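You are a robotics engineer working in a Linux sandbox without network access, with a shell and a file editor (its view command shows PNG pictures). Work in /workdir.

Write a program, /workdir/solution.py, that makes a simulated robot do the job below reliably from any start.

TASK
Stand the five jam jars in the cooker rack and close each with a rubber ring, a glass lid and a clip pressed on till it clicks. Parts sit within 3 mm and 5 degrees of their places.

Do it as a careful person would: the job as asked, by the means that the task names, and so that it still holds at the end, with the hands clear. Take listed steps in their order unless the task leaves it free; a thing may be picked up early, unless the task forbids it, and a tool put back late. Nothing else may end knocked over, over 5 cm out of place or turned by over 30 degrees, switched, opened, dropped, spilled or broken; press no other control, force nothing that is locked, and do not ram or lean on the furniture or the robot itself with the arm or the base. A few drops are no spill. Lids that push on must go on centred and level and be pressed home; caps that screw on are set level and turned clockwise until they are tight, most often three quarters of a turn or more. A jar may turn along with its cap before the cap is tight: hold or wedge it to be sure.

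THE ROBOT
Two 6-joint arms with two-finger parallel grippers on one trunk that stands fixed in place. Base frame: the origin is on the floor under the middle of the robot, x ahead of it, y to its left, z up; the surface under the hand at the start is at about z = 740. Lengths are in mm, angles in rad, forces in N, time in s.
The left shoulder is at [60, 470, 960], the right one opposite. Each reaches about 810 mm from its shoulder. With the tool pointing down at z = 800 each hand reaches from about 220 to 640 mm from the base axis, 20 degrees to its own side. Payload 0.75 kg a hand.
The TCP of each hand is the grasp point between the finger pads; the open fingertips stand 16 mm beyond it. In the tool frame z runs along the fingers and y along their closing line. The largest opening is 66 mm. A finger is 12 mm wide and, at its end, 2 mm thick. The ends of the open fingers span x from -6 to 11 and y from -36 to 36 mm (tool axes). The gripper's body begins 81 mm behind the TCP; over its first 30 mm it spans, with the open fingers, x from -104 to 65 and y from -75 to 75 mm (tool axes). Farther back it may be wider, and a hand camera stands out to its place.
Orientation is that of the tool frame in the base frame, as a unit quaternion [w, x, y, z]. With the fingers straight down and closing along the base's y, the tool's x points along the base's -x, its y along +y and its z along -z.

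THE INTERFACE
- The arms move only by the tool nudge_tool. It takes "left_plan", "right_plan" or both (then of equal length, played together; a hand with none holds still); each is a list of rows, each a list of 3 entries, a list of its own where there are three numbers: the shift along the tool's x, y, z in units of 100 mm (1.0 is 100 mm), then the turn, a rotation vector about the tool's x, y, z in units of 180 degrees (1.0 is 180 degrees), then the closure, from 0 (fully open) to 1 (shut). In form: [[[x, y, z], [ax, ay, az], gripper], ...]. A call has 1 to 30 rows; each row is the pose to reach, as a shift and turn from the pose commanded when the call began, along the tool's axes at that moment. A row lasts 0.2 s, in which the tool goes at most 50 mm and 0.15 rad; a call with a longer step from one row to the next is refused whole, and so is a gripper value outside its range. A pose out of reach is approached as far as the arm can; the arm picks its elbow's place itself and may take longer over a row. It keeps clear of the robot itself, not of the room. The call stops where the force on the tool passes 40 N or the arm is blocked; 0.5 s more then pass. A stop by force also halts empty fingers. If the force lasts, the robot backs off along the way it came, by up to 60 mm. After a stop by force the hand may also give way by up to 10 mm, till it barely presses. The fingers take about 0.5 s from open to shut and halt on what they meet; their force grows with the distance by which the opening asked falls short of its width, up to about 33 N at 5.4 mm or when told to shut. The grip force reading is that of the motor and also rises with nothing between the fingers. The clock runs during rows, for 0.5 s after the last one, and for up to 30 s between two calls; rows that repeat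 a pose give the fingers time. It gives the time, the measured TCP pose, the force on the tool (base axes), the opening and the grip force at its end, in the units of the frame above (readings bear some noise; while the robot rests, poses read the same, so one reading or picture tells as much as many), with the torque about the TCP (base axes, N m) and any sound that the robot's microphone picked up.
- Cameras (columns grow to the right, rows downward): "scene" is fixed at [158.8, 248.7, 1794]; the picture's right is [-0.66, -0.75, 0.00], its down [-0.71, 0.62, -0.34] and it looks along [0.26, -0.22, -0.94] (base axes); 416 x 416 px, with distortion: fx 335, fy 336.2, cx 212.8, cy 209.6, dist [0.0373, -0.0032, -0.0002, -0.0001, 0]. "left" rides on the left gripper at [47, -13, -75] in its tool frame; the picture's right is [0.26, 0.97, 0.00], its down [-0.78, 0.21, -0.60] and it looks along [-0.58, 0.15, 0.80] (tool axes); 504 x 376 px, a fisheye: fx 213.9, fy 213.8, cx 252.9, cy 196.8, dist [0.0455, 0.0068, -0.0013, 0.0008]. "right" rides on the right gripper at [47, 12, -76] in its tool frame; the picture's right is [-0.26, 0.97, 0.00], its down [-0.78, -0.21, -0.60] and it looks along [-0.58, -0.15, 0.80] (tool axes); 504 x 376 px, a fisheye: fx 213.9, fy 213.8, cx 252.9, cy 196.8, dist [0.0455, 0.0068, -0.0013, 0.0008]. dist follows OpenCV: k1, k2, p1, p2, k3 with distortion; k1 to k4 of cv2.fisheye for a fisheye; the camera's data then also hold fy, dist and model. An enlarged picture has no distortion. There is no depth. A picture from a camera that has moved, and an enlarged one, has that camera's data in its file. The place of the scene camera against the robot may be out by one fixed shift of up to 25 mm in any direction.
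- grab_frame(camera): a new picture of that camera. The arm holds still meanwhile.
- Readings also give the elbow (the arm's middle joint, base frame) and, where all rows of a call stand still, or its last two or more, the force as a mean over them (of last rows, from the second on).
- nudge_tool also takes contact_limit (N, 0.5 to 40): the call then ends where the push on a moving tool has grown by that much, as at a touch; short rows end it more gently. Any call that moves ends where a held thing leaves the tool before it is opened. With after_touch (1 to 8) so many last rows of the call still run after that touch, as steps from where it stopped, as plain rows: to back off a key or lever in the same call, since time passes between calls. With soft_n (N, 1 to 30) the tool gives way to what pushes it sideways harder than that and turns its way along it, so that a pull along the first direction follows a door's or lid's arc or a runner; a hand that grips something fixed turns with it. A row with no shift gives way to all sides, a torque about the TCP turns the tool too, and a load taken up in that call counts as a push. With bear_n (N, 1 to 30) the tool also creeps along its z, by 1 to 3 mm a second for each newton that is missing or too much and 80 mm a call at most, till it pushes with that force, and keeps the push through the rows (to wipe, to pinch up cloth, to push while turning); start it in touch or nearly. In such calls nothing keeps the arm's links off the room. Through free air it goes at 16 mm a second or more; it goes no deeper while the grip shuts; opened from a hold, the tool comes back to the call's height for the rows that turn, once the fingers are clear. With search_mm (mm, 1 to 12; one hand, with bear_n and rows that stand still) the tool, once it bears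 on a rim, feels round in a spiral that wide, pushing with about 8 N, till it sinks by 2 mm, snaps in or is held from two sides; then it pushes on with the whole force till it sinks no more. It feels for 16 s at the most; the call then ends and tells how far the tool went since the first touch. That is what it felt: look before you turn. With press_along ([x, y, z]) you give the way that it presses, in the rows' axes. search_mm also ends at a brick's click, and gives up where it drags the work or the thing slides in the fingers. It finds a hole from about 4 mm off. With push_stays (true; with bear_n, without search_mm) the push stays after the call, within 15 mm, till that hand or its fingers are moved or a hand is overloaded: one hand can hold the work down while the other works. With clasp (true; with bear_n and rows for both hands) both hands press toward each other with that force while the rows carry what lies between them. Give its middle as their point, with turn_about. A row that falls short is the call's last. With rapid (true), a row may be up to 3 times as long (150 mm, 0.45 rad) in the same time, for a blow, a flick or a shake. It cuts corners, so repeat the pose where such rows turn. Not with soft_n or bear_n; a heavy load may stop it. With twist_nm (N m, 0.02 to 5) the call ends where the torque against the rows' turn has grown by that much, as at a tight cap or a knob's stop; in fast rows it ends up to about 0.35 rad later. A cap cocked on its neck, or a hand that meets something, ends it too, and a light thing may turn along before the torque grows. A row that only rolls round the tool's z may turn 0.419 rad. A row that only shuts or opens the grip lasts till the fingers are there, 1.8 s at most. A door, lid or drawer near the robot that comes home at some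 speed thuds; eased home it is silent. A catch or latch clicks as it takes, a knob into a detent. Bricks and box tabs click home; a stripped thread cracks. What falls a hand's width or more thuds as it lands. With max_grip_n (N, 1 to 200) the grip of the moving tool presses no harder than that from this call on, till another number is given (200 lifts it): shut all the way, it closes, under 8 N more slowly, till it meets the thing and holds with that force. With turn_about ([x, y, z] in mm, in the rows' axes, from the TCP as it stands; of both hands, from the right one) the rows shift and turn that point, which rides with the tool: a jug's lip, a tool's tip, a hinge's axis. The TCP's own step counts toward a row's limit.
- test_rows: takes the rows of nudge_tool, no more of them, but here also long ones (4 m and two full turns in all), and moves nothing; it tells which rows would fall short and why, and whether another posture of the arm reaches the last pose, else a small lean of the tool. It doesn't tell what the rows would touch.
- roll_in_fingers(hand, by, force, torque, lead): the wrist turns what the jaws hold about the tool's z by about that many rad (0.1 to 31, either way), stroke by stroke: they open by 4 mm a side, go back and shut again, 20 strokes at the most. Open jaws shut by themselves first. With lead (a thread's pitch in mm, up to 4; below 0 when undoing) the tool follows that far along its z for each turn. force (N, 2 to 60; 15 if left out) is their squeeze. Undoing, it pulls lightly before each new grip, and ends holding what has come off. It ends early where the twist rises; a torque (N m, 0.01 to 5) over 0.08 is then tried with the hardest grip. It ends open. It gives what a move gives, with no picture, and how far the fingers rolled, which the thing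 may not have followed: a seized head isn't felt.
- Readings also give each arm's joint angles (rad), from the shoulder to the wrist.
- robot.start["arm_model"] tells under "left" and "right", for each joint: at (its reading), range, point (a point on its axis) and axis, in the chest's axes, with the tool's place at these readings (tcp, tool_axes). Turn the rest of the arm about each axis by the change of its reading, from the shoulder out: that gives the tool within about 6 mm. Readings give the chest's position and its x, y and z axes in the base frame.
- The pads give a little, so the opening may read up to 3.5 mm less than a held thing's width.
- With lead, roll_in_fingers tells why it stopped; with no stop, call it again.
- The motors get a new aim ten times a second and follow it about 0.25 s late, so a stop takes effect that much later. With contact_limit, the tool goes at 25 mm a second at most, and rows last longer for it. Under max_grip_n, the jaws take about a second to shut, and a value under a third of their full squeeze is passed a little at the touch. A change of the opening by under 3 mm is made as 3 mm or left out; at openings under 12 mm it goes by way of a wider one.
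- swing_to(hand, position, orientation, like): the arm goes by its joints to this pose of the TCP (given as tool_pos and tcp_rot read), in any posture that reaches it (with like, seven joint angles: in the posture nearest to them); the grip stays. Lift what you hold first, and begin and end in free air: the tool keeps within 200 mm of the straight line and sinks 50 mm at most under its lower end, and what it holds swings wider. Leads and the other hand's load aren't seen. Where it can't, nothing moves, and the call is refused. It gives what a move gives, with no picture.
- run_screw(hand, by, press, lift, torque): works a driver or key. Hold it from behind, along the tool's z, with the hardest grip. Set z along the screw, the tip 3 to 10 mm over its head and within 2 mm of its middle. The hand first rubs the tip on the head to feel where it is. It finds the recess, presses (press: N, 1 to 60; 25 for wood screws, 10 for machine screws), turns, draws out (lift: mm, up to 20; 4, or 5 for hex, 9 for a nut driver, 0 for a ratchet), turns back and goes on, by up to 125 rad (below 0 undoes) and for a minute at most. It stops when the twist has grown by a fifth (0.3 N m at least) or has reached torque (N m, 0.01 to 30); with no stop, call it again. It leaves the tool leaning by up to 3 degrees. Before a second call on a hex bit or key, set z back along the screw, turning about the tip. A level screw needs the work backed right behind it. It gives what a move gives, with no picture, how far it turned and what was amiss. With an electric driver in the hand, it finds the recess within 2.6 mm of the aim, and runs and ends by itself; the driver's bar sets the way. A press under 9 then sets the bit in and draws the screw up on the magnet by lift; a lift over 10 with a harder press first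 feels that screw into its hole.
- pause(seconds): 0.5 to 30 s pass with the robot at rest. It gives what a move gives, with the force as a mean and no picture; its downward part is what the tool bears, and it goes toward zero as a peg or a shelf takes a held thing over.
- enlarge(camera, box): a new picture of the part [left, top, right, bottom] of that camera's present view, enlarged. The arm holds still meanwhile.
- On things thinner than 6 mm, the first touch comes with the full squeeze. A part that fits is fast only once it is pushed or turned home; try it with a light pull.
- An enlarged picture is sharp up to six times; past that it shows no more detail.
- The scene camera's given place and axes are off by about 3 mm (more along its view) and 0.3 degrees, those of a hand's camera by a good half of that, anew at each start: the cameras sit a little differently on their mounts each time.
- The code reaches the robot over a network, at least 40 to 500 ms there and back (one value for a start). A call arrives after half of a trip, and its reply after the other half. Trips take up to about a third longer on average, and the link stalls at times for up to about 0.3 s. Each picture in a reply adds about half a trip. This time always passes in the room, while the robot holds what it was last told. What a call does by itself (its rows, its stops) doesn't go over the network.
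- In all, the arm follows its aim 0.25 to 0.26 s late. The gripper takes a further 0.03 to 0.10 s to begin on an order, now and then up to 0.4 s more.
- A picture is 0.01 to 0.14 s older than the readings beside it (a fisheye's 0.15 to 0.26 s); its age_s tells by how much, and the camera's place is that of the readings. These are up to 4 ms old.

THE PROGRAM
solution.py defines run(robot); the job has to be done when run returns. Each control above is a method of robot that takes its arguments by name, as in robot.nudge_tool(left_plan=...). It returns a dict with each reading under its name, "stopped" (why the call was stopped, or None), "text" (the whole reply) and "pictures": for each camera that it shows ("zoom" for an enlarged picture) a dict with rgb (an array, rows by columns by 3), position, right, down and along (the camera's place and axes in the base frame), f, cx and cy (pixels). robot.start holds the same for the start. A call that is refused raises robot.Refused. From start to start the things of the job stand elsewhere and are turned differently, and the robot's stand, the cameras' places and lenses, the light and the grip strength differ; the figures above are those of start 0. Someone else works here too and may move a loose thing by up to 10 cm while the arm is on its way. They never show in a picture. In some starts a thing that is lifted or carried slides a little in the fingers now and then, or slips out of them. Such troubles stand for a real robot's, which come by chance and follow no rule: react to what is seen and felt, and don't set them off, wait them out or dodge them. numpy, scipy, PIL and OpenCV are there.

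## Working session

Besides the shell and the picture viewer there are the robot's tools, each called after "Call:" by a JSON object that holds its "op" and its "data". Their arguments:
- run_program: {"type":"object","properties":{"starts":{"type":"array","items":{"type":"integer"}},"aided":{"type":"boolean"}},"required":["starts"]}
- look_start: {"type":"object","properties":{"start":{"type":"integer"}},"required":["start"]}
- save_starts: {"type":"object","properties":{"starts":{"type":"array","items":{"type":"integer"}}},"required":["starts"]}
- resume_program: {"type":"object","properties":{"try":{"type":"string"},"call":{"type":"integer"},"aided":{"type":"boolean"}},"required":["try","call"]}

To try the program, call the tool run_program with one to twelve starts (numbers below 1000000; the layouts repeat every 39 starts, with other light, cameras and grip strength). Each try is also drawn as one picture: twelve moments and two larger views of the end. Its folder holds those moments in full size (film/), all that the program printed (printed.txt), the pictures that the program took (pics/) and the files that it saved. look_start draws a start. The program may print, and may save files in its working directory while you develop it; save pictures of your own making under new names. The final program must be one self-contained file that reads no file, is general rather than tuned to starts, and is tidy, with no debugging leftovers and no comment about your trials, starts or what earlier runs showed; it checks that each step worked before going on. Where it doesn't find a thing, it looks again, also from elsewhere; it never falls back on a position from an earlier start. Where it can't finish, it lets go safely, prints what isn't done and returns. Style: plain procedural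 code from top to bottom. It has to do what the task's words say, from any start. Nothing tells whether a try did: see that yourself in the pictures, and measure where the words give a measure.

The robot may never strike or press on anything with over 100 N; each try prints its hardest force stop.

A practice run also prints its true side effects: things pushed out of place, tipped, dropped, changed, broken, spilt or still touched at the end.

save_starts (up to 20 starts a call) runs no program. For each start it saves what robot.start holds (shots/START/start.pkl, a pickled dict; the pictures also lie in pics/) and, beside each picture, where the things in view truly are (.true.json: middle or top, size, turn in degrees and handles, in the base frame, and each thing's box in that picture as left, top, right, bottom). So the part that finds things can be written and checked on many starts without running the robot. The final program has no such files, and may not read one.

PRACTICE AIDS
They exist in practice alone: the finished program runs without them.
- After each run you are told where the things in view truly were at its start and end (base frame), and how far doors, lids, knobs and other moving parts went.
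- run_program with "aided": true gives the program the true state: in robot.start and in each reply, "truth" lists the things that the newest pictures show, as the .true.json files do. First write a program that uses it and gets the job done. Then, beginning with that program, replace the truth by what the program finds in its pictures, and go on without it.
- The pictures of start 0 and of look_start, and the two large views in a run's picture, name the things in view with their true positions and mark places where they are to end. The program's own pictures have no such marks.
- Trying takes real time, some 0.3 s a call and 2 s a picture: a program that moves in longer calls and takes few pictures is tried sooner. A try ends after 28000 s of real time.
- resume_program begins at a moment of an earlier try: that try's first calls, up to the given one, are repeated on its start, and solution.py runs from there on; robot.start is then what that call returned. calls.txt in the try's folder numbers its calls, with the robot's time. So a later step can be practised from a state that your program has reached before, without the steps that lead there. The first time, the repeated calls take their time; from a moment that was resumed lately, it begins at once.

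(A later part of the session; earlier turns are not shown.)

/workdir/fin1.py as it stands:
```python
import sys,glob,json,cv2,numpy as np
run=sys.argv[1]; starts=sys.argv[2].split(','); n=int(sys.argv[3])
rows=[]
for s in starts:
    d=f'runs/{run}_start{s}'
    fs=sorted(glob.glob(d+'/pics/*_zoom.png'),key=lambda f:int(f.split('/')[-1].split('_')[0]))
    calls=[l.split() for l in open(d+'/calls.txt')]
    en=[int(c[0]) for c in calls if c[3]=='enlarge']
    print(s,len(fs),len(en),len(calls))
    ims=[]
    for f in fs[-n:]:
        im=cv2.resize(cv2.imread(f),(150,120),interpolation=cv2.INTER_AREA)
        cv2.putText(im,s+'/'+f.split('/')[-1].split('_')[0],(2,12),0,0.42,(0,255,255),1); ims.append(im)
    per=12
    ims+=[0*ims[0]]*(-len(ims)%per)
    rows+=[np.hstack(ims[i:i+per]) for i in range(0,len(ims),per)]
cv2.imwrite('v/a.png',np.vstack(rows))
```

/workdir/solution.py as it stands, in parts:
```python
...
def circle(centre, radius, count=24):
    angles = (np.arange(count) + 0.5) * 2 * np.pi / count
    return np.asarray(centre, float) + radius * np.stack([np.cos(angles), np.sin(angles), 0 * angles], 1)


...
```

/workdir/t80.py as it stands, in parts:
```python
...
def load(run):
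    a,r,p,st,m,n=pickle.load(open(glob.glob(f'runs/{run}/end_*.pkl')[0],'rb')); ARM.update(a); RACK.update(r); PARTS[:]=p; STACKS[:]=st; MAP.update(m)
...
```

View /workdir/v/a.png

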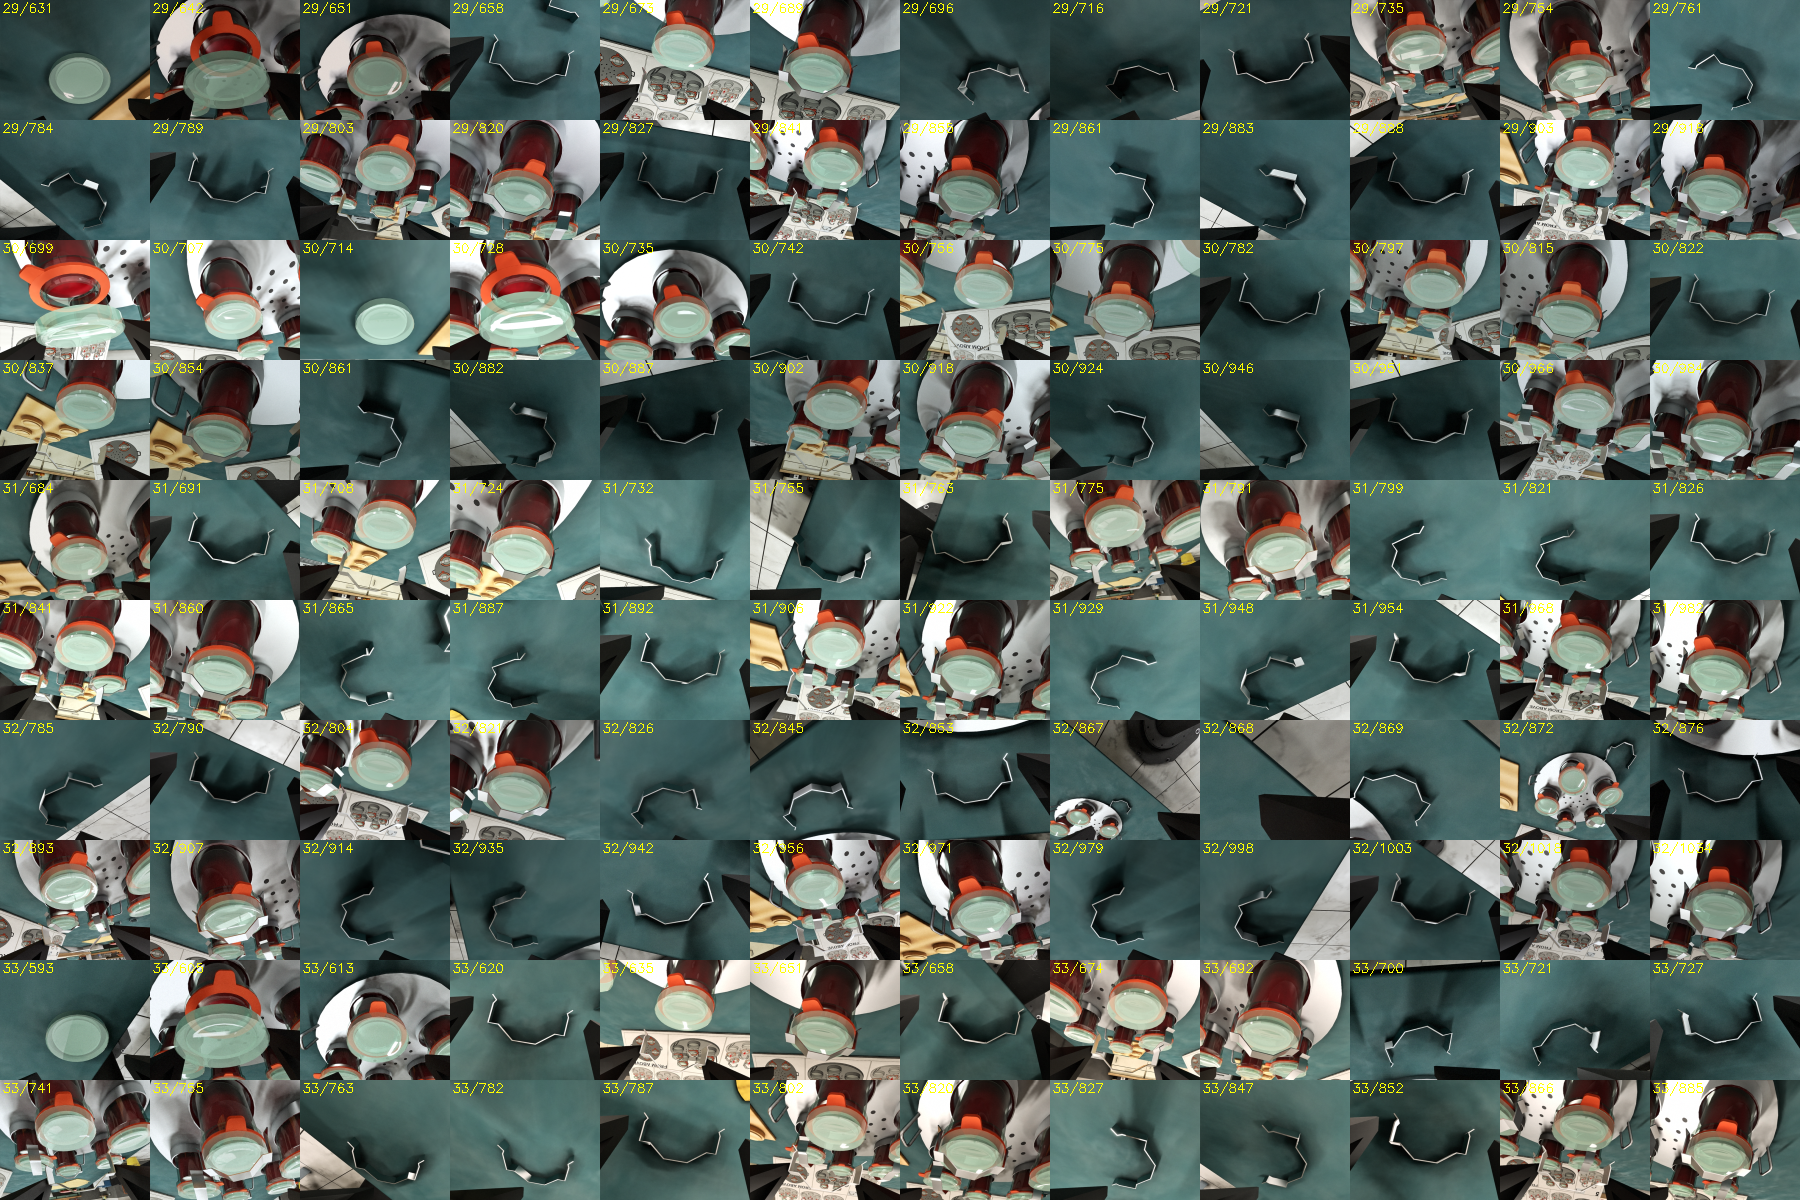

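```bash
cd /workdir && cat > fin2.py <<'E'
import sys,glob,json,cv2,numpy as np
run=sys.argv[1]; starts=sys.argv[2].split(','); out=sys.argv[3]
rows=[]
for s in starts:
    d=f'runs/{run}_start{s}'
    fs=sorted(glob.glob(d+'/pics/*_zoom.png'),key=lambda f:int(f.split('/')[-1].split('_')[0]))
    calls=[l.split() for l in open(d+'/calls.txt')]
    en=[i for i,c in enumerate(calls) if c[3]=='enlarge']
    pick=[]
    for k in range(1,len(en)):
        mid=[c[3] for c in calls[en[k-1]+1:en[k]]]
        if len(mid)>=10 and 'swing_to' not in mid[:10]:
            j=json.load(open(fs[k].replace('.png','.json')))
            im=cv2.imread(fs[k]).astype(int)
            red=((im[...,2]>1.8*im[...,1])&(im[...,2]>60)).mean()
            if red>0.02: pick.append(k)
    pick=pick[-5:]
    print(s,[calls[en[k]][0] for k in pick])
    ims=[]
    for k in pick:
        im=cv2.resize(cv2.imread(fs[k]),(360,280),interpolation=cv2.INTER_AREA)
        cv2.putText(im,s+'/'+fs[k].split('/')[-1].split('_')[0],(2,16),0,0.6,(255,0,255),2); ims.append(im)
    ims+=[0*ims[0]]*(5-len(ims))
    rows.append(np.hstack(ims))
cv2.imwrite(out,np.vstack(rows))
E
python3 fin2.py 062 29,30,31,32,33 v/a.png; python3 fin2.py 062 34,35,36,37,38 v/b.png
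```

```text
29 ['632', '695', '759', '794', '855']
30 ['540', '716', '755', '856', '920']
31 ['668', '733', '800', '860', '919']
32 ['761', '831', '845', '908', '969']
33 ['595', '635', '696', '759', '822']
34 ['578', '615', '680', '740', '776']
35 ['641', '708', '748', '812', '850']
36 ['551', '728', '767', '871', '932']
37 ['605', '662', '700', '760', '824']
38 ['410', '631', '735', '805', '823']
```

View /workdir/v/a.png

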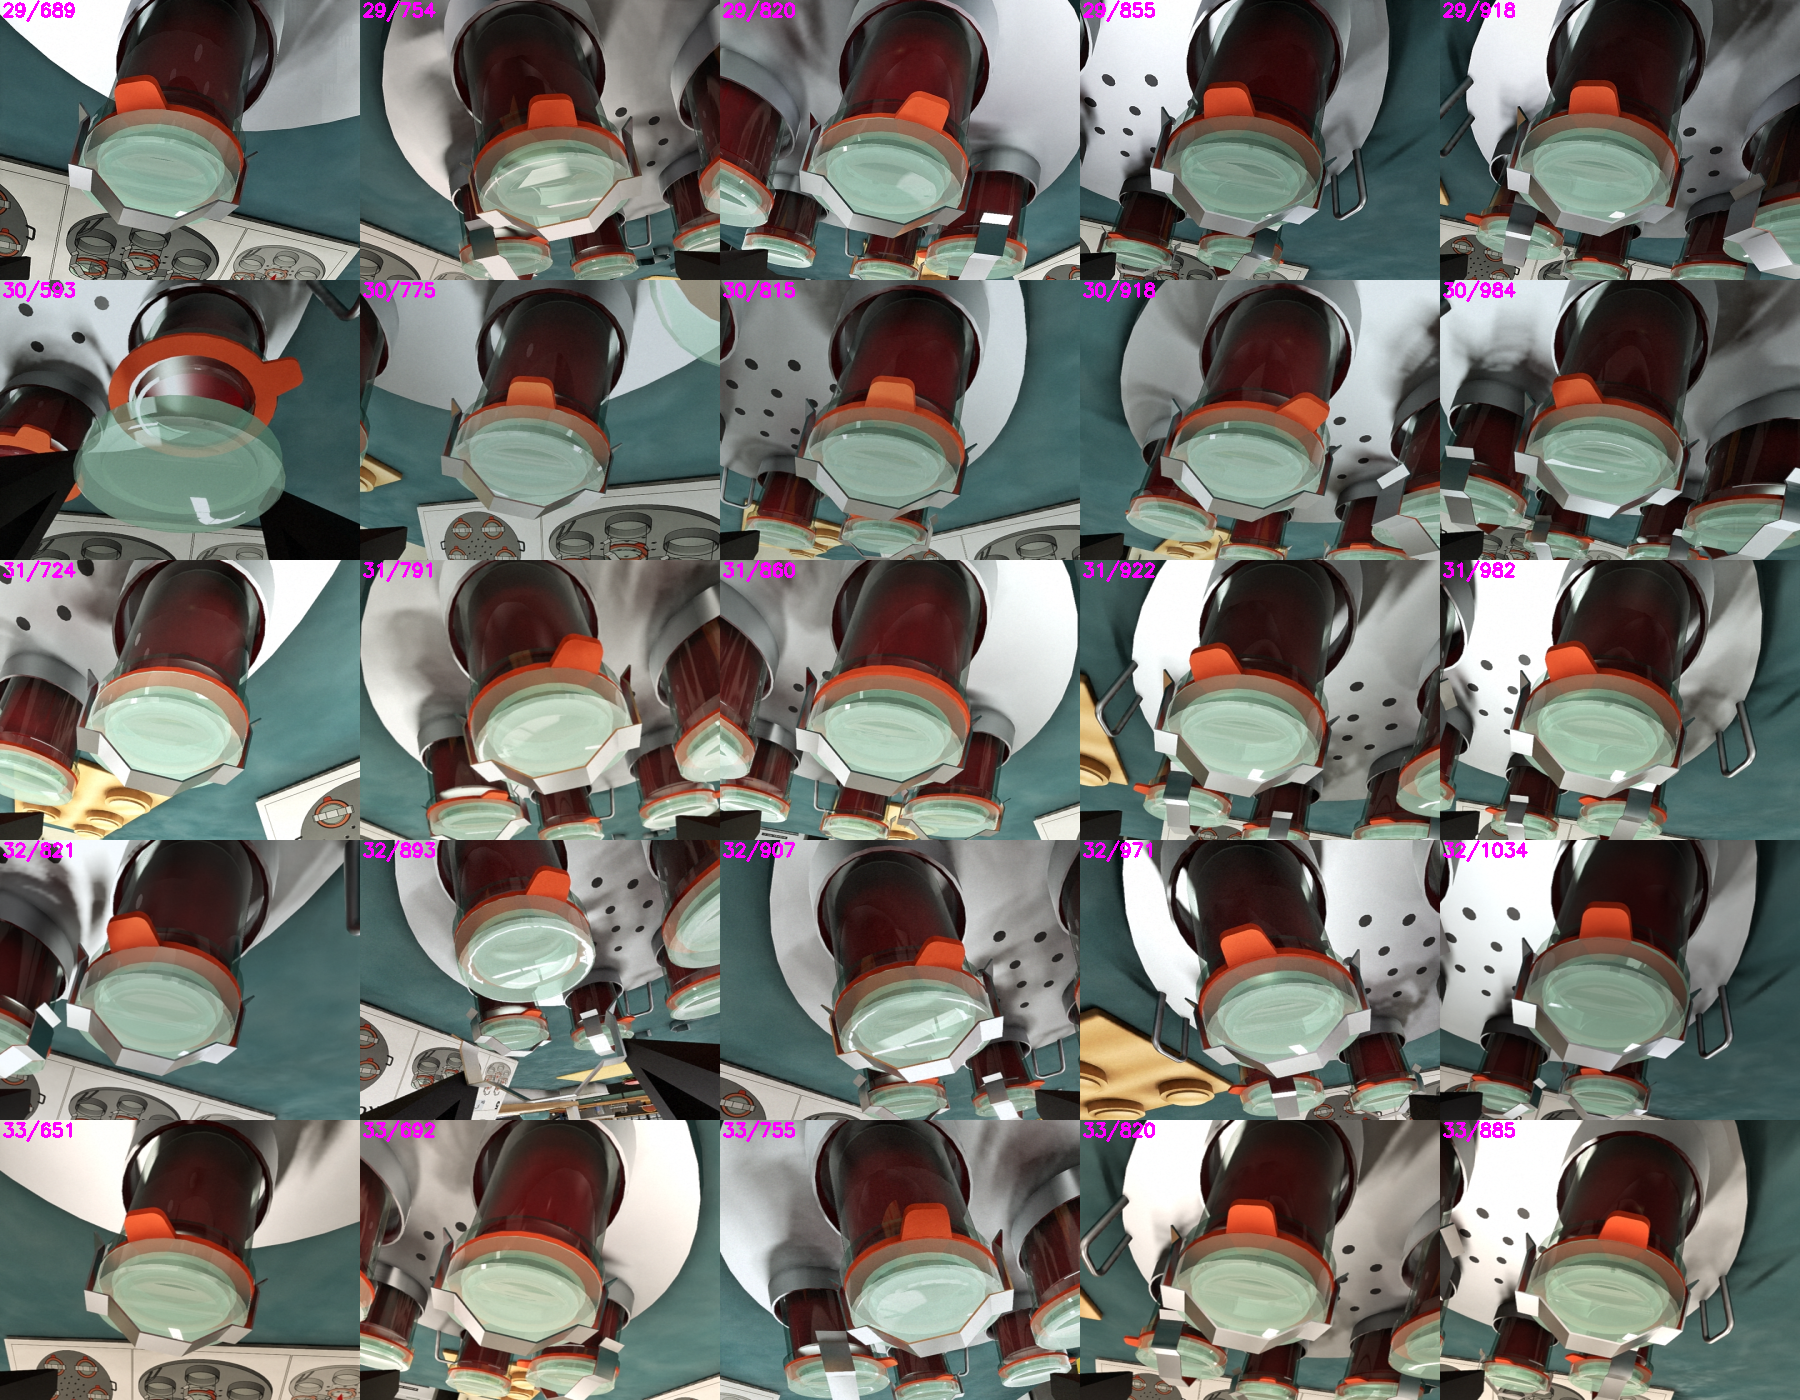

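View /workdir/v/b.png

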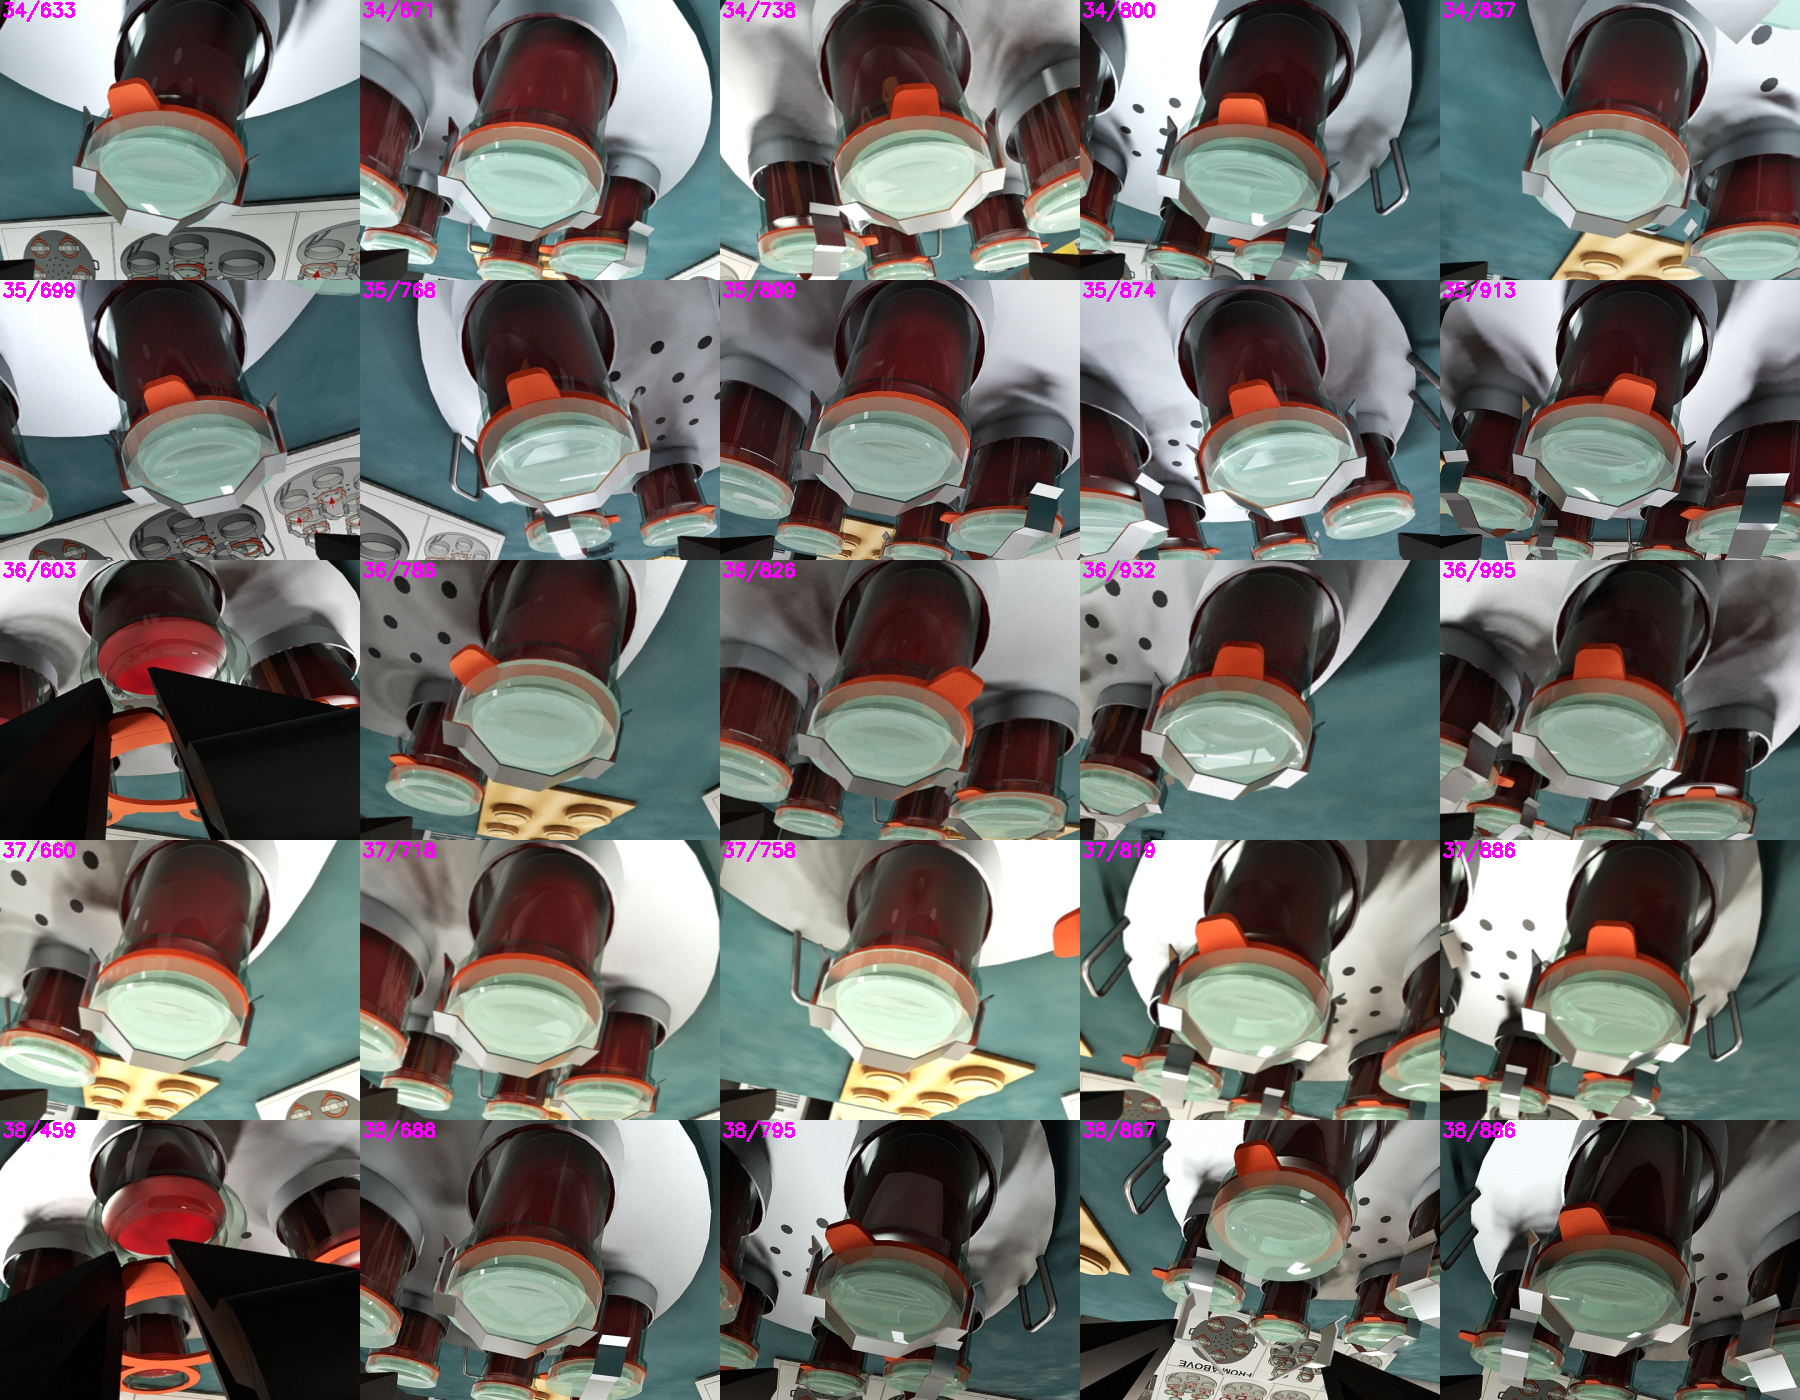

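```bash
cd /workdir && python3 fin1.py 062 32,36,38 36 && python3 - <<'E'
import glob,json,numpy as np
# survey-like pictures after the first carried part point at a recovery
for s in range(29,39):
    d=f'runs/062_start{s}'
    fs=sorted(glob.glob(d+'/pics/*_zoom.json'),key=lambda f:int(f.split('/')[-1].split('_')[0]))
    calls=[l.split() for l in open(d+'/calls.txt')]
    en=[i for i,c in enumerate(calls) if c[3]=='enlarge']
    pairs=[fs[k].split('/')[-1].split('_')[0] for k in range(1,len(en)) if en[k]-en[k-1]<=3 and en[k]>110]
    print(s,len(fs),pairs)
E
```

```text
32 128 128 972
36 121 121 935
38 112 112 826
29 115 ['140', '144', '147', '151', '154', '158', '161', '165']
30 118 ['135', '138', '142', '145', '149', '152', '156']
31 123 ['137', '141', '144', '148', '151', '155', '158', '162', '244', '247', '428', '431']
32 128 ['135', '138', '142', '145', '149', '152', '156', '261', '868', '869', '872']
33 111 ['140', '144', '147', '151', '154', '158', '161', '165']
34 110 ['135', '139', '142', '146', '149', '153', '156', '160', '494']
35 116 ['137', '140', '144', '147', '151', '154', '158', '270', '274', '292', '295']
36 121 ['134', '137', '141', '144', '148', '151', '483', '486']
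37 112 ['137', '141', '144', '148', '151', '155', '158', '162']
38 112 ['140', '144', '147', '151', '154', '158', '161', '165']
```

View /workdir/v/a.png

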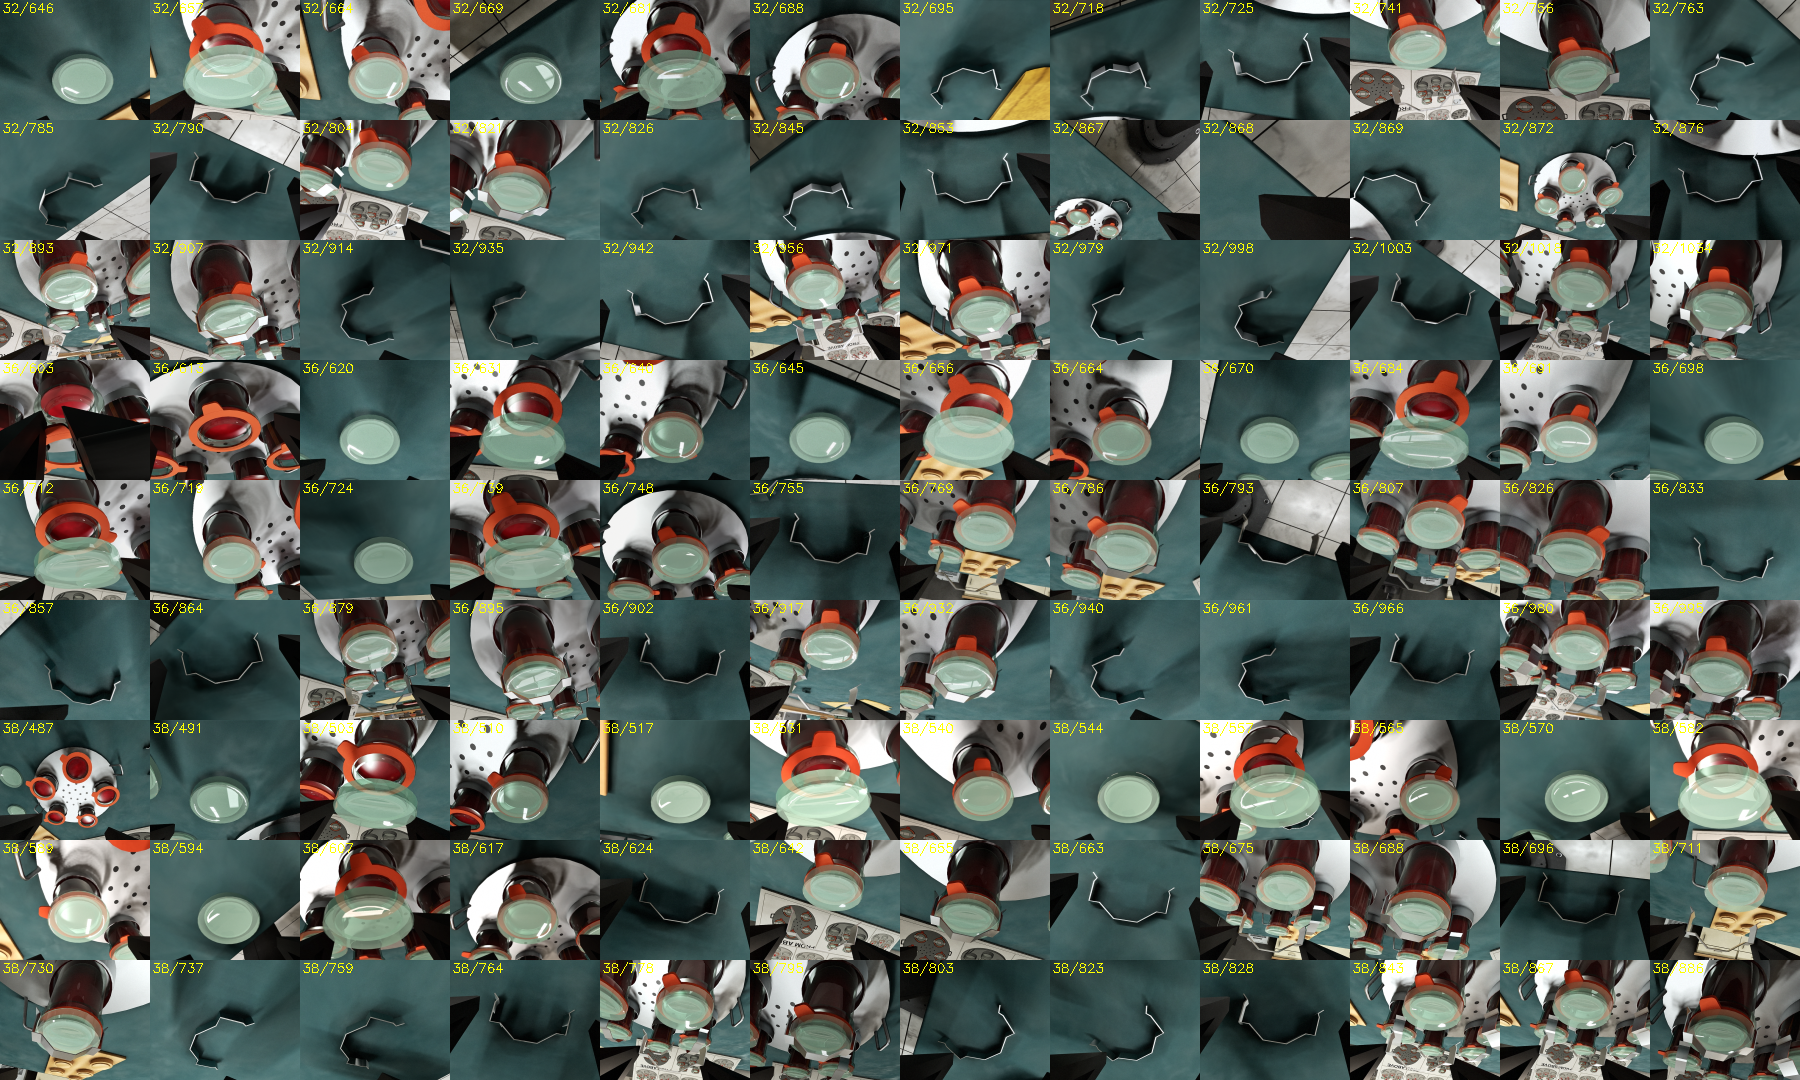

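```bash
cd /workdir && cat > fin3.py <<'E'
import sys,glob,cv2,numpy as np
run=sys.argv[1]; per=int(sys.argv[2]); w=int(sys.argv[3]); out=sys.argv[4]
rows=[]
for spec in sys.argv[5:]:
    ims=[]
    for one in spec.split('+'):
        s,r=one.split('/'); a,b=(list(map(int,r.split(':')))*2)[:2]
        fs=sorted(glob.glob(f'runs/{run}_start{s}/pics/*_zoom.png'),key=lambda f:int(f.split('/')[-1].split('_')[0]))
        for f in fs:
            n=int(f.split('/')[-1].split('_')[0])
            if a<=n<=b:
                im=cv2.resize(cv2.imread(f),(w,int(w*0.78)),interpolation=cv2.INTER_AREA)
                cv2.putText(im,f'{s}/{n}',(2,14),0,0.5,(0,255,255),1); ims.append(im)
    ims+=[0*ims[0]]*(-len(ims)%per)
    rows+=[np.hstack(ims[i:i+per]) for i in range(0,len(ims),per)]
cv2.imwrite(out,np.vstack(rows))
E
python3 fin3.py 062 5 360 v/a.png 30/854+32/756+36/895+38/655+38/730
python3 fin3.py 062 10 185 v/b.png 31/210:275 31/385:465 32/225:290 34/450:525 35/235:325 36/445:520 38/455:492
```

```text
(no output)
```

View /workdir/v/a.png

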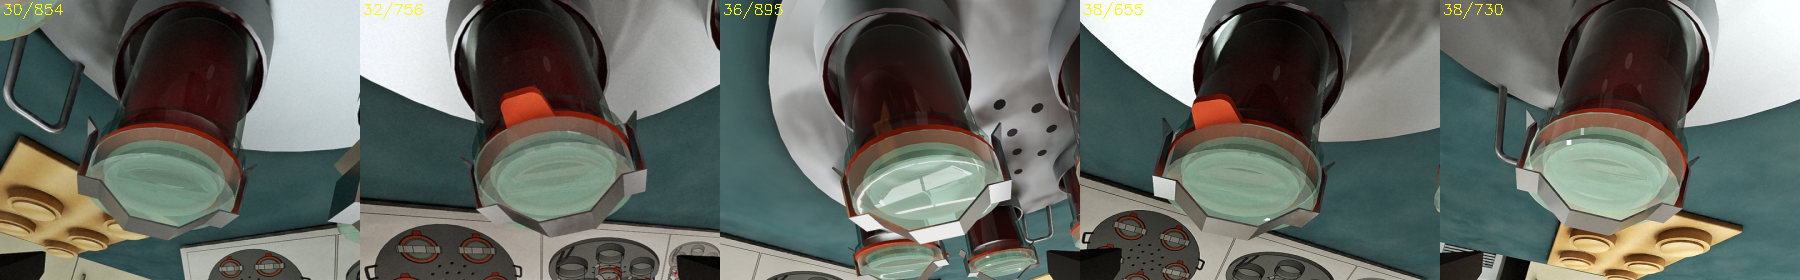

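View /workdir/v/b.png

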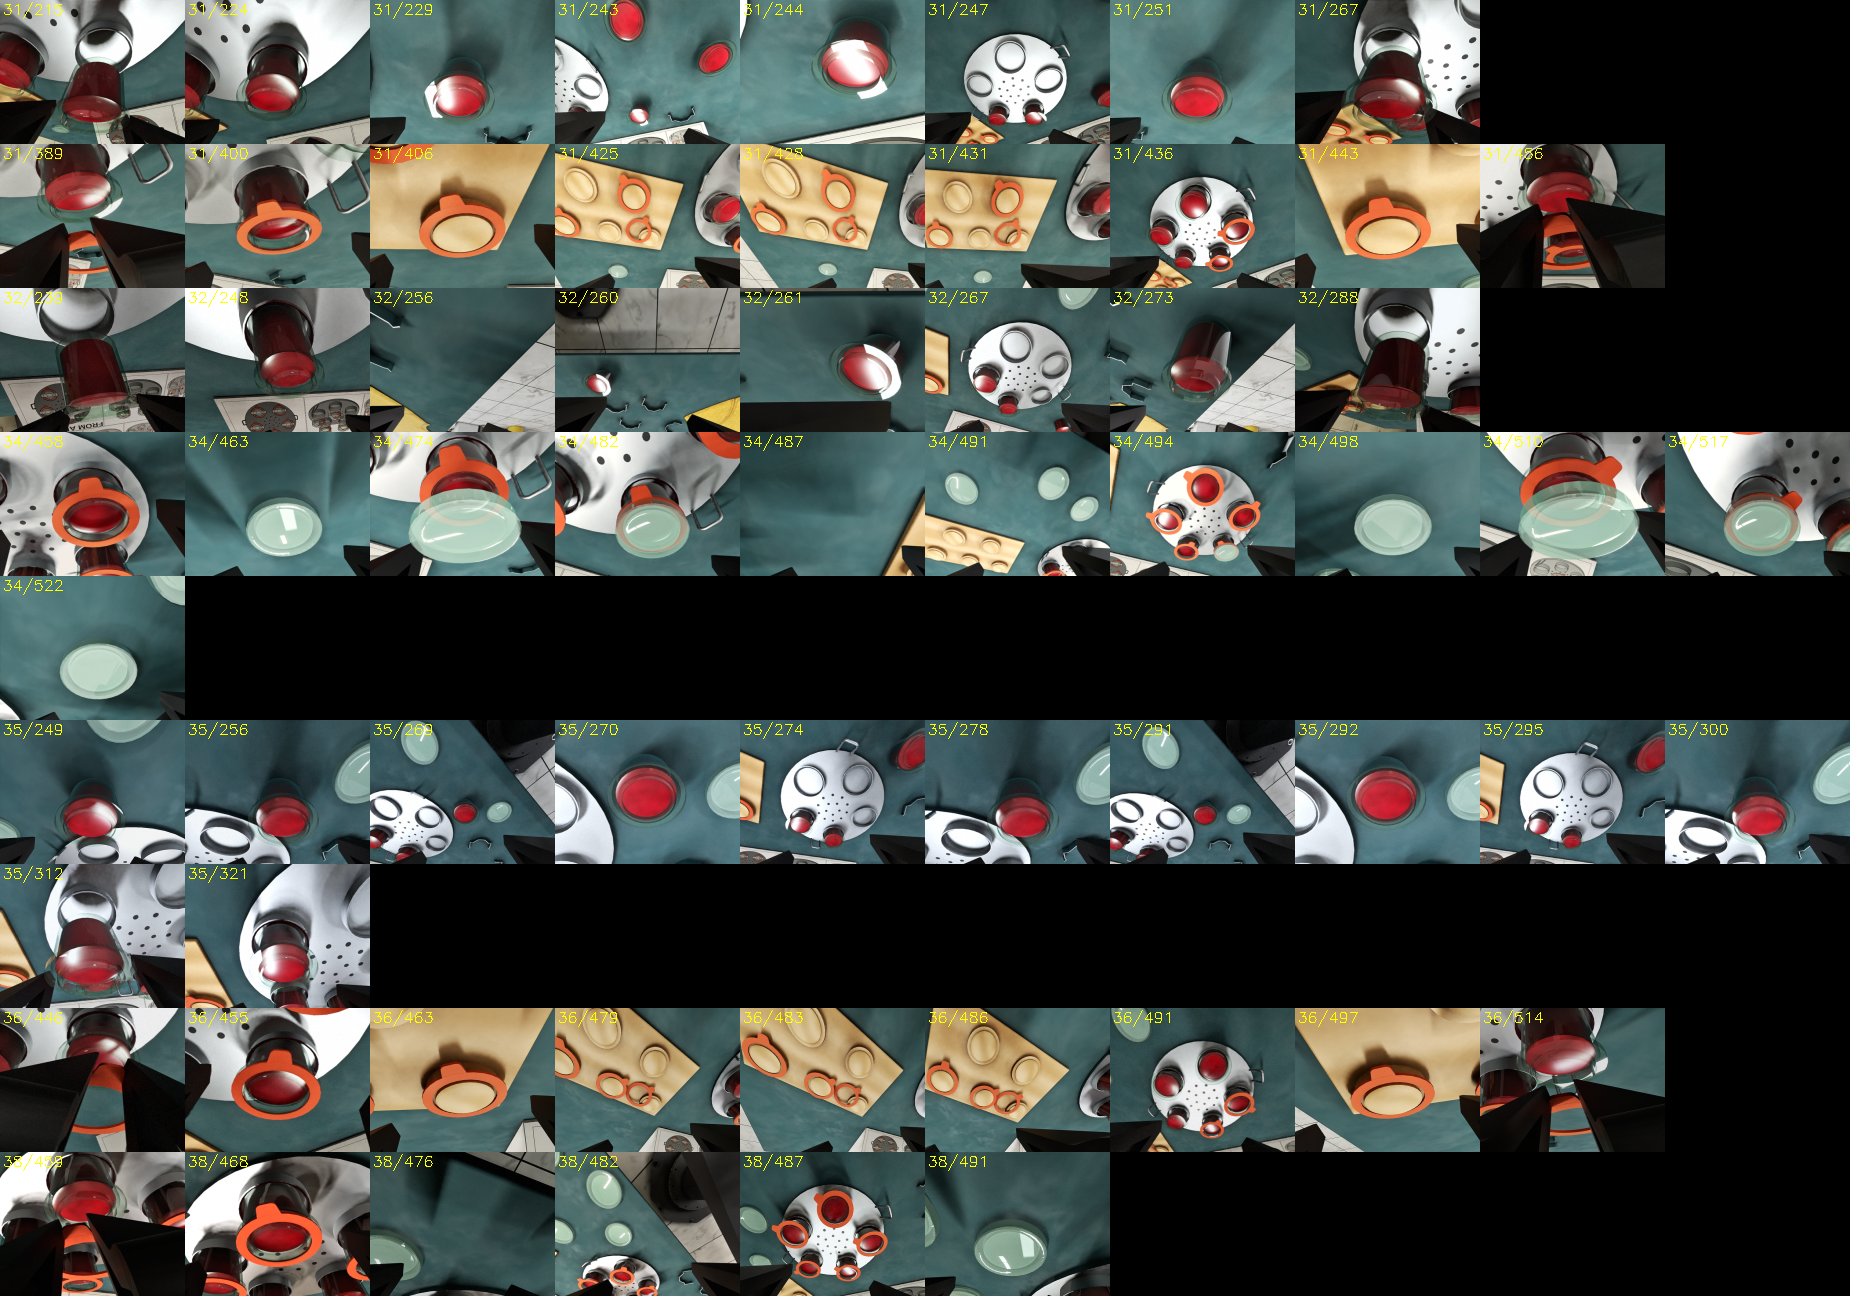

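```bash
cd /workdir && grep -nE "^SOCKETS|^SOCKET|^PLATE|^SEAT|^ENTRY|COLLAR" solution.py | head -12; cat > fin4.py <<'E'
import numpy as np
D={
29:((503,45,-89),[(580,44),(526,116),(528,-25),(442,91),(443,1)],[(527,120,164),(577,43,-63),(527,-28,-15),(439,-1,-71),(439,90,-67)],[(442,92),(526,116),(443,0),(581,44),(529,-24)]),
30:((564,74,-97),[(500,39),(510,124),(599,142),(580,-1),(642,65)],[(580,-6,-17),(498,37,-50),(597,147,-156),(510,128,175),(638,68,-122)],[(510,124),(581,-2),(501,40),(599,142),(641,66)]),
31:((488,6,-86),[(566,10),(426,46),(515,-64),(431,-44),(509,78)],[(507,75,-34),(422,44,-63),(514,-68,-19),(564,7,-35)],[(515,-64),(431,-45),(426,46),(509,78),(566,10)]),
32:((570,-30,-90),[(596,41),(511,16),(648,-29),(595,-101),(511,-74)],[(646,-31,-61),(506,-73,-91),(507,15,-74),(592,-103,-46),(592,39,-59)],[(595,-101),(510,16),(649,-30),(511,-74),(595,41)]),
33:((479,-25,-90),[(415,19),(556,-24),(502,-95),(419,-69),(503,45)],[(552,-25,-77),(502,41,-29),(416,-69,-75),(501,-99,-2),(412,20,-86)],[(501,-94),(556,-24),(504,45),(415,20),(420,-69)]),
34:((464,-58,-91),[(402,-104),(491,14),(488,-129),(542,-60)],[(538,-61,-84),(488,10,-28),(489,-132,4),(402,-108,-2)],[(489,-128),(542,-61),(491,14),(405,-14),(402,-103)]),
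35:((512,-94,8),[(504,-20),(566,-147),(476,-159),(583,-61),(439,-82)],[(567,-151,-1),(579,-60,-86),(477,-163,-1),(435,-81,-118),(502,-23,-30)],[(567,-146),(583,-60),(439,-82),(504,-20),(476,-159)]),
36:((470,120,-90),[(494,190),(494,50),(548,118),(411,164),(411,76)],[(493,54,-158),(408,72,-37),(409,160,-26),(545,120,-140),(498,193,136)],[(411,164),(493,190),(494,50),(548,119),(411,75)]),
37:((470,20,-90),[(496,91),(495,-50),(410,63),(546,19),(411,-26)],[(543,16,-43),(406,62,-75),(494,-54,-14),(493,89,-45)],[(546,18),(411,64),(411,-25),(497,92),(495,-50)]),
38:((464,14,-91),[(491,86),(486,-61),(403,-32),(542,13),(405,58)],[(539,11,-59),(488,82,-44),(400,-34,-57),(486,-64,-13),(403,56,-65)],[(491,85),(542,14),(486,-60),(404,-32),(406,58)]),
}
loc=[]
for s,(r,J,R,L) in D.items():
    a=np.radians(r[2]); c,sn=np.cos(a),np.sin(a); M=np.array([[c,sn],[-sn,c]])
    J=np.array(J,float); P=(J-r[:2])@M.T; loc+= [(s,p) for p in P]
    Rr=np.array([(x-4*np.sin(np.radians(t)),y+4*np.cos(np.radians(t))) for x,y,t in R])
    near=lambda A:[round(float(np.hypot(*(J-p).T).min()),1) for p in A]
    print(s,'ring-jar',near(Rr),'lid-jar',near(np.array(L,float)))
P=np.array([p for _,p in loc]); ang=np.degrees(np.arctan2(P[:,1],P[:,0])); k=np.round((ang-90)/72).astype(int)%5
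for i in range(5): print(i,P[k==i].mean(0).round(1),np.hypot(*P[k==i].mean(0)).round(1))
for rad in (74,75,76):
    S=rad*np.stack([np.cos(np.radians(90+72*k)),np.sin(np.radians(90+72*k))],1); e=np.hypot(*(P-S).T); print(rad,(P-S).mean(0).round(2),np.sort(e)[-8:].round(1),e.mean().round(2))
E
python3 fin4.py
```

```text
480:PLATE = TABLE + 8.0
481:PLATE_RADIUS = 112.85
482:SOCKET_TOP = PLATE + 16.0
483:SOCKETS = np.array([76 * flat(np.pi / 2 + k * 2 * np.pi / 5) for k in range(5)])
968:SEAT = {"socket": PLATE, "jar": PLATE, "ring": PLATE + FLANGE, "lid": PLATE + FLANGE + 2, "clip": PLATE + FLANGE + 13.4}
1506:ENTRY = {"jar": 19, "ring": 20, "lid": 8, "clip": 29}
29 ring-jar [0.2, 1.0, 0.9, 0.7, 0.9] lid-jar [1.0, 0.0, 1.0, 1.0, 1.4]
30 ring-jar [1.7, 1.2, 1.4, 0.3, 1.1] lid-jar [0.0, 1.4, 1.4, 0.0, 1.4]
31 ring-jar [0.4, 0.5, 0.4, 0.4] lid-jar [0.0, 1.0, 0.0, 0.0, 0.0]
32 ring-jar [1.5, 1.4, 0.2, 0.8, 0.6] lid-jar [0.0, 1.0, 1.4, 0.0, 1.0]
33 ring-jar [0.1, 1.1, 1.3, 0.9, 1.6] lid-jar [1.4, 0.0, 1.0, 1.0, 1.0]
34 ring-jar [0.6, 1.2, 1.2, 0.1] lid-jar [1.4, 1.0, 0.0, 90.0, 1.0]
35 ring-jar [1.1, 1.3, 1.1, 1.0, 0.5] lid-jar [1.4, 1.0, 0.0, 0.0, 0.0]
36 ring-jar [0.6, 1.0, 0.5, 1.1, 1.2] lid-jar [0.0, 1.0, 0.0, 1.0, 1.0]
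37 ring-jar [0.3, 0.1, 0.1, 0.8] lid-jar [1.0, 1.4, 1.0, 1.4, 0.0]
38 ring-jar [0.4, 1.1, 0.4, 1.3, 1.7] lid-jar [1.0, 1.0, 1.0, 1.0, 1.0]
0 [ 0.7 77.3] 77.3
1 [-71.  25.] 75.3
2 [-44.3 -60. ] 74.6
3 [ 45.  -59.9] 74.9
4 [71.6 23.9] 75.5
74 [0.4 1.3] [4.1 4.1 4.2 4.2 4.3 4.5 4.5 4.6] 2.45
75 [0.39 1.28] [3.2 3.3 3.3 3.3 3.4 3.6 3.6 3.6] 2.26
76 [0.37 1.27] [2.8 2.8 2.8 2.8 2.9 3.  3.1 3.1] 2.34
```

```bash
cd /workdir && sed -n 476,520p solution.py; grep -nE "^(JAR|FLANGE|HEIGHT|RADIUS|RING|LID|CLIP)" solution.py; cat >> fin4.py <<'E'
import cv2
S=76*np.stack([np.cos(np.radians(90+72*k)),np.sin(np.radians(90+72*k))],1); E=P-S
im=np.full((600,600,3),255,np.uint8)
for r in (1,2,3): cv2.circle(im,(300,300),r*70,(180,180,180),1)
col=[(0,0,255),(0,160,0),(255,0,0),(0,160,200),(160,0,160)]
for e,i in zip(E,k): cv2.circle(im,(int(300+70*e[0]),int(300-70*e[1])),5,col[i],-1)
cv2.imwrite('v/a.png',im)
print(np.sort(np.hypot(*E.T)).round(1))
E
python3 fin4.py | tail -3; ls shots | head -3; python3 - <<'E'
import json,glob
f=sorted(glob.glob('/workdir/shots/*/pics/*scene*.true.json')+glob.glob('/workdir/shots/*/*scene*.true.json'))[0]
j=json.load(open(f)); print(f); print(json.dumps(j)[:1500])
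E
```

```text
# ---------------------------------------------------------------- the rack as a landmark

PLATE = TABLE + 8.0
PLATE_RADIUS = 112.85
SOCKET_TOP = PLATE + 16.0
SOCKETS = np.array([76 * flat(np.pi / 2 + k * 2 * np.pi / 5) for k in range(5)])
HOLES = np.vstack([SOCKETS * 16 / 76, SOCKETS * 34 / 76, -SOCKETS * 34 / 76])
HANDLES = np.array([119 * flat(np.radians(angle)) for angle in (-6.5, -173.5)])
RACK = {}


def on_rack(points):
    return RACK["centre"] + np.asarray(points, float) @ rot_z(RACK["yaw"]).T


def is_sunk(point):
    """Whether a point lies low in the rack, between the jars."""
    return apart(point, RACK["centre"]) < PLATE_RADIUS + 10 and point[2] < PLATE + 50


def match_holes(view, near, within, yaws):
    """Match the rack's holes near a point; gives their model points, where they seem to be, and the rack's yaw."""
    grid = plan_grid(near, within, 0.7)
    plan = cv2.GaussianBlur(np.nan_to_num(sample(view["rgb"].astype(np.float32).min(2), project(view, grid))), (0, 0), 1.5)
    around = np.min([np.roll(plan, np.round(8 * flat(a)[:2]).astype(int), (0, 1)) for a in np.arange(8) * np.pi / 4], 0)
    depth = np.clip(around - plan, 0, None)
    peaks = np.argwhere((depth == cv2.dilate(depth, np.ones((11, 11)))) & (depth > 12))
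    peaks = peaks[np.argsort(-depth[tuple(peaks.T)])[:25]]
    if len(peaks) < 7:
        return None
    spots = grid[tuple(peaks.T)]
    best = 0.0, None, None
    for yaw in yaws:
        for size in (0.9, 0.95, 1, 1.05, 1.1):
            pattern = size * HOLES @ rot_z(yaw).T
            tries = pattern[None, None] + (spots[:, None] - pattern[None, :5])[:, :, None]
            gaps = np.linalg.norm(tries.reshape(-1, 15, 1, 3) - spots, axis=3)
            scores = np.exp(-gaps.min(2) ** 2 / 18).sum(1)
            if scores.max() > best[0]:
                best = scores.max(), gaps[scores.argmax()], yaw
    found = best[1].min(1) < 6
    if found.sum() < 9:
        return None
641:HEIGHT = {"jar": 66.0, "ring": 2.0, "lid": 11.0, "clip": 14.0}
642:FLANGE = 60.0
647:JAR_CONES = [((19.8, 5.6), (22.2, 49)), ((21.7, 0), (25, 54.5)), ((28, 54.5), (28, 60)), ((19, 60), (19, 66))]
650:CLIP_HALF = np.array([[-26.3, 31.6], [-21.75, 27.8], [-18.3, 29.4], [0, 29.4], [0, 21.8], [12.5, 9.0]])
651:CLIP_LINE = np.vstack([CLIP_HALF, CLIP_HALF[::-1] * [1, -1]])
971:RING_STAND = TABLE + 20.0
1251:RING_DROP = 6.0
[1.  1.4 1.5 1.6 1.6 1.7 1.9 1.9 1.9 2.  2.  2.1 2.1 2.1 2.2 2.2 2.2 2.3
 2.3 2.3 2.3 2.3 2.3 2.3 2.4 2.4 2.4 2.4 2.5 2.5 2.5 2.6 2.6 2.6 2.6 2.6
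 2.7 2.7 2.7 2.7 2.8 2.8 2.8 2.8 2.8 2.9 3.  3.1 3.1]
0
1
10
/workdir/shots/0/pics/000_scene.true.json
{"time_s": 0.0, "things": [{"name": "cooker rack", "centre": [490.0, -32.0, 761.0], "size": [250.0, 224.0, 42.0], "yaw": -98.0, "tilt": 0, "foot_top_z": [740.0, 782.0], "box": [176, 163, 245, 221]}, {"name": "jam jar", "centre": [759.0, 385.0, 773.0], "size": [56.0, 56.0, 66.0], "yaw": 24.0, "tilt": 0, "foot_top_z": [740.0, 806.0], "box": [44, 199, 68, 220]}, {"name": "rubber ring", "centre": [592.0, -232.0, 761.0], "size": [56.0, 64.0, 2.0], "yaw": -72.0, "tilt": 0, "foot_top_z": [760.0, 762.0], "box": [225, 130, 242, 145]}, {"name": "glass lid", "centre": [424.0, -220.0, 745.0], "size": [56.0, 56.0, 11.0], "yaw": -96.0, "tilt": 0, "foot_top_z": [740.0, 751.0], "box": [256, 166, 271, 183]}, {"name": "jam jar", "centre": [630.0, 169.0, 773.0], "size": [56.0, 56.0, 66.0], "yaw": 22.0, "tilt": 0, "foot_top_z": [740.0, 806.0], "box": [125, 188, 144, 207]}, {"name": "rubber ring", "centre": [590.0, -315.0, 761.0], "size": [56.0, 64.0, 2.0], "yaw": -127.0, "tilt": 0, "foot_top_z": [760.0, 762.0], "box": [244, 118, 257, 133]}, {"name": "glass lid", "centre": [335.0, -422.0, 745.0], "size": [56.0, 56.0, 11.0], "yaw": 117.0, "tilt": 0, "foot_top_z": [740.0, 751.0], "box": [314, 149, 332, 165]}, {"name": "jam jar", "centre": [666.0, 344.0, 773.0], "size": [56.0, 56.0, 66.0], "yaw": -50.0, "tilt": 0, "foot_top_z": [740.0, 806.0], "box": [72, 212, 94, 232]}, {"name": "rubber ring", "centre": [586.0, -403.0, 761.0], "size": [56.0, 64.0, 2.0], "yaw": -87.0, "tilt": 0, "foot_top_z": [760.0
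```

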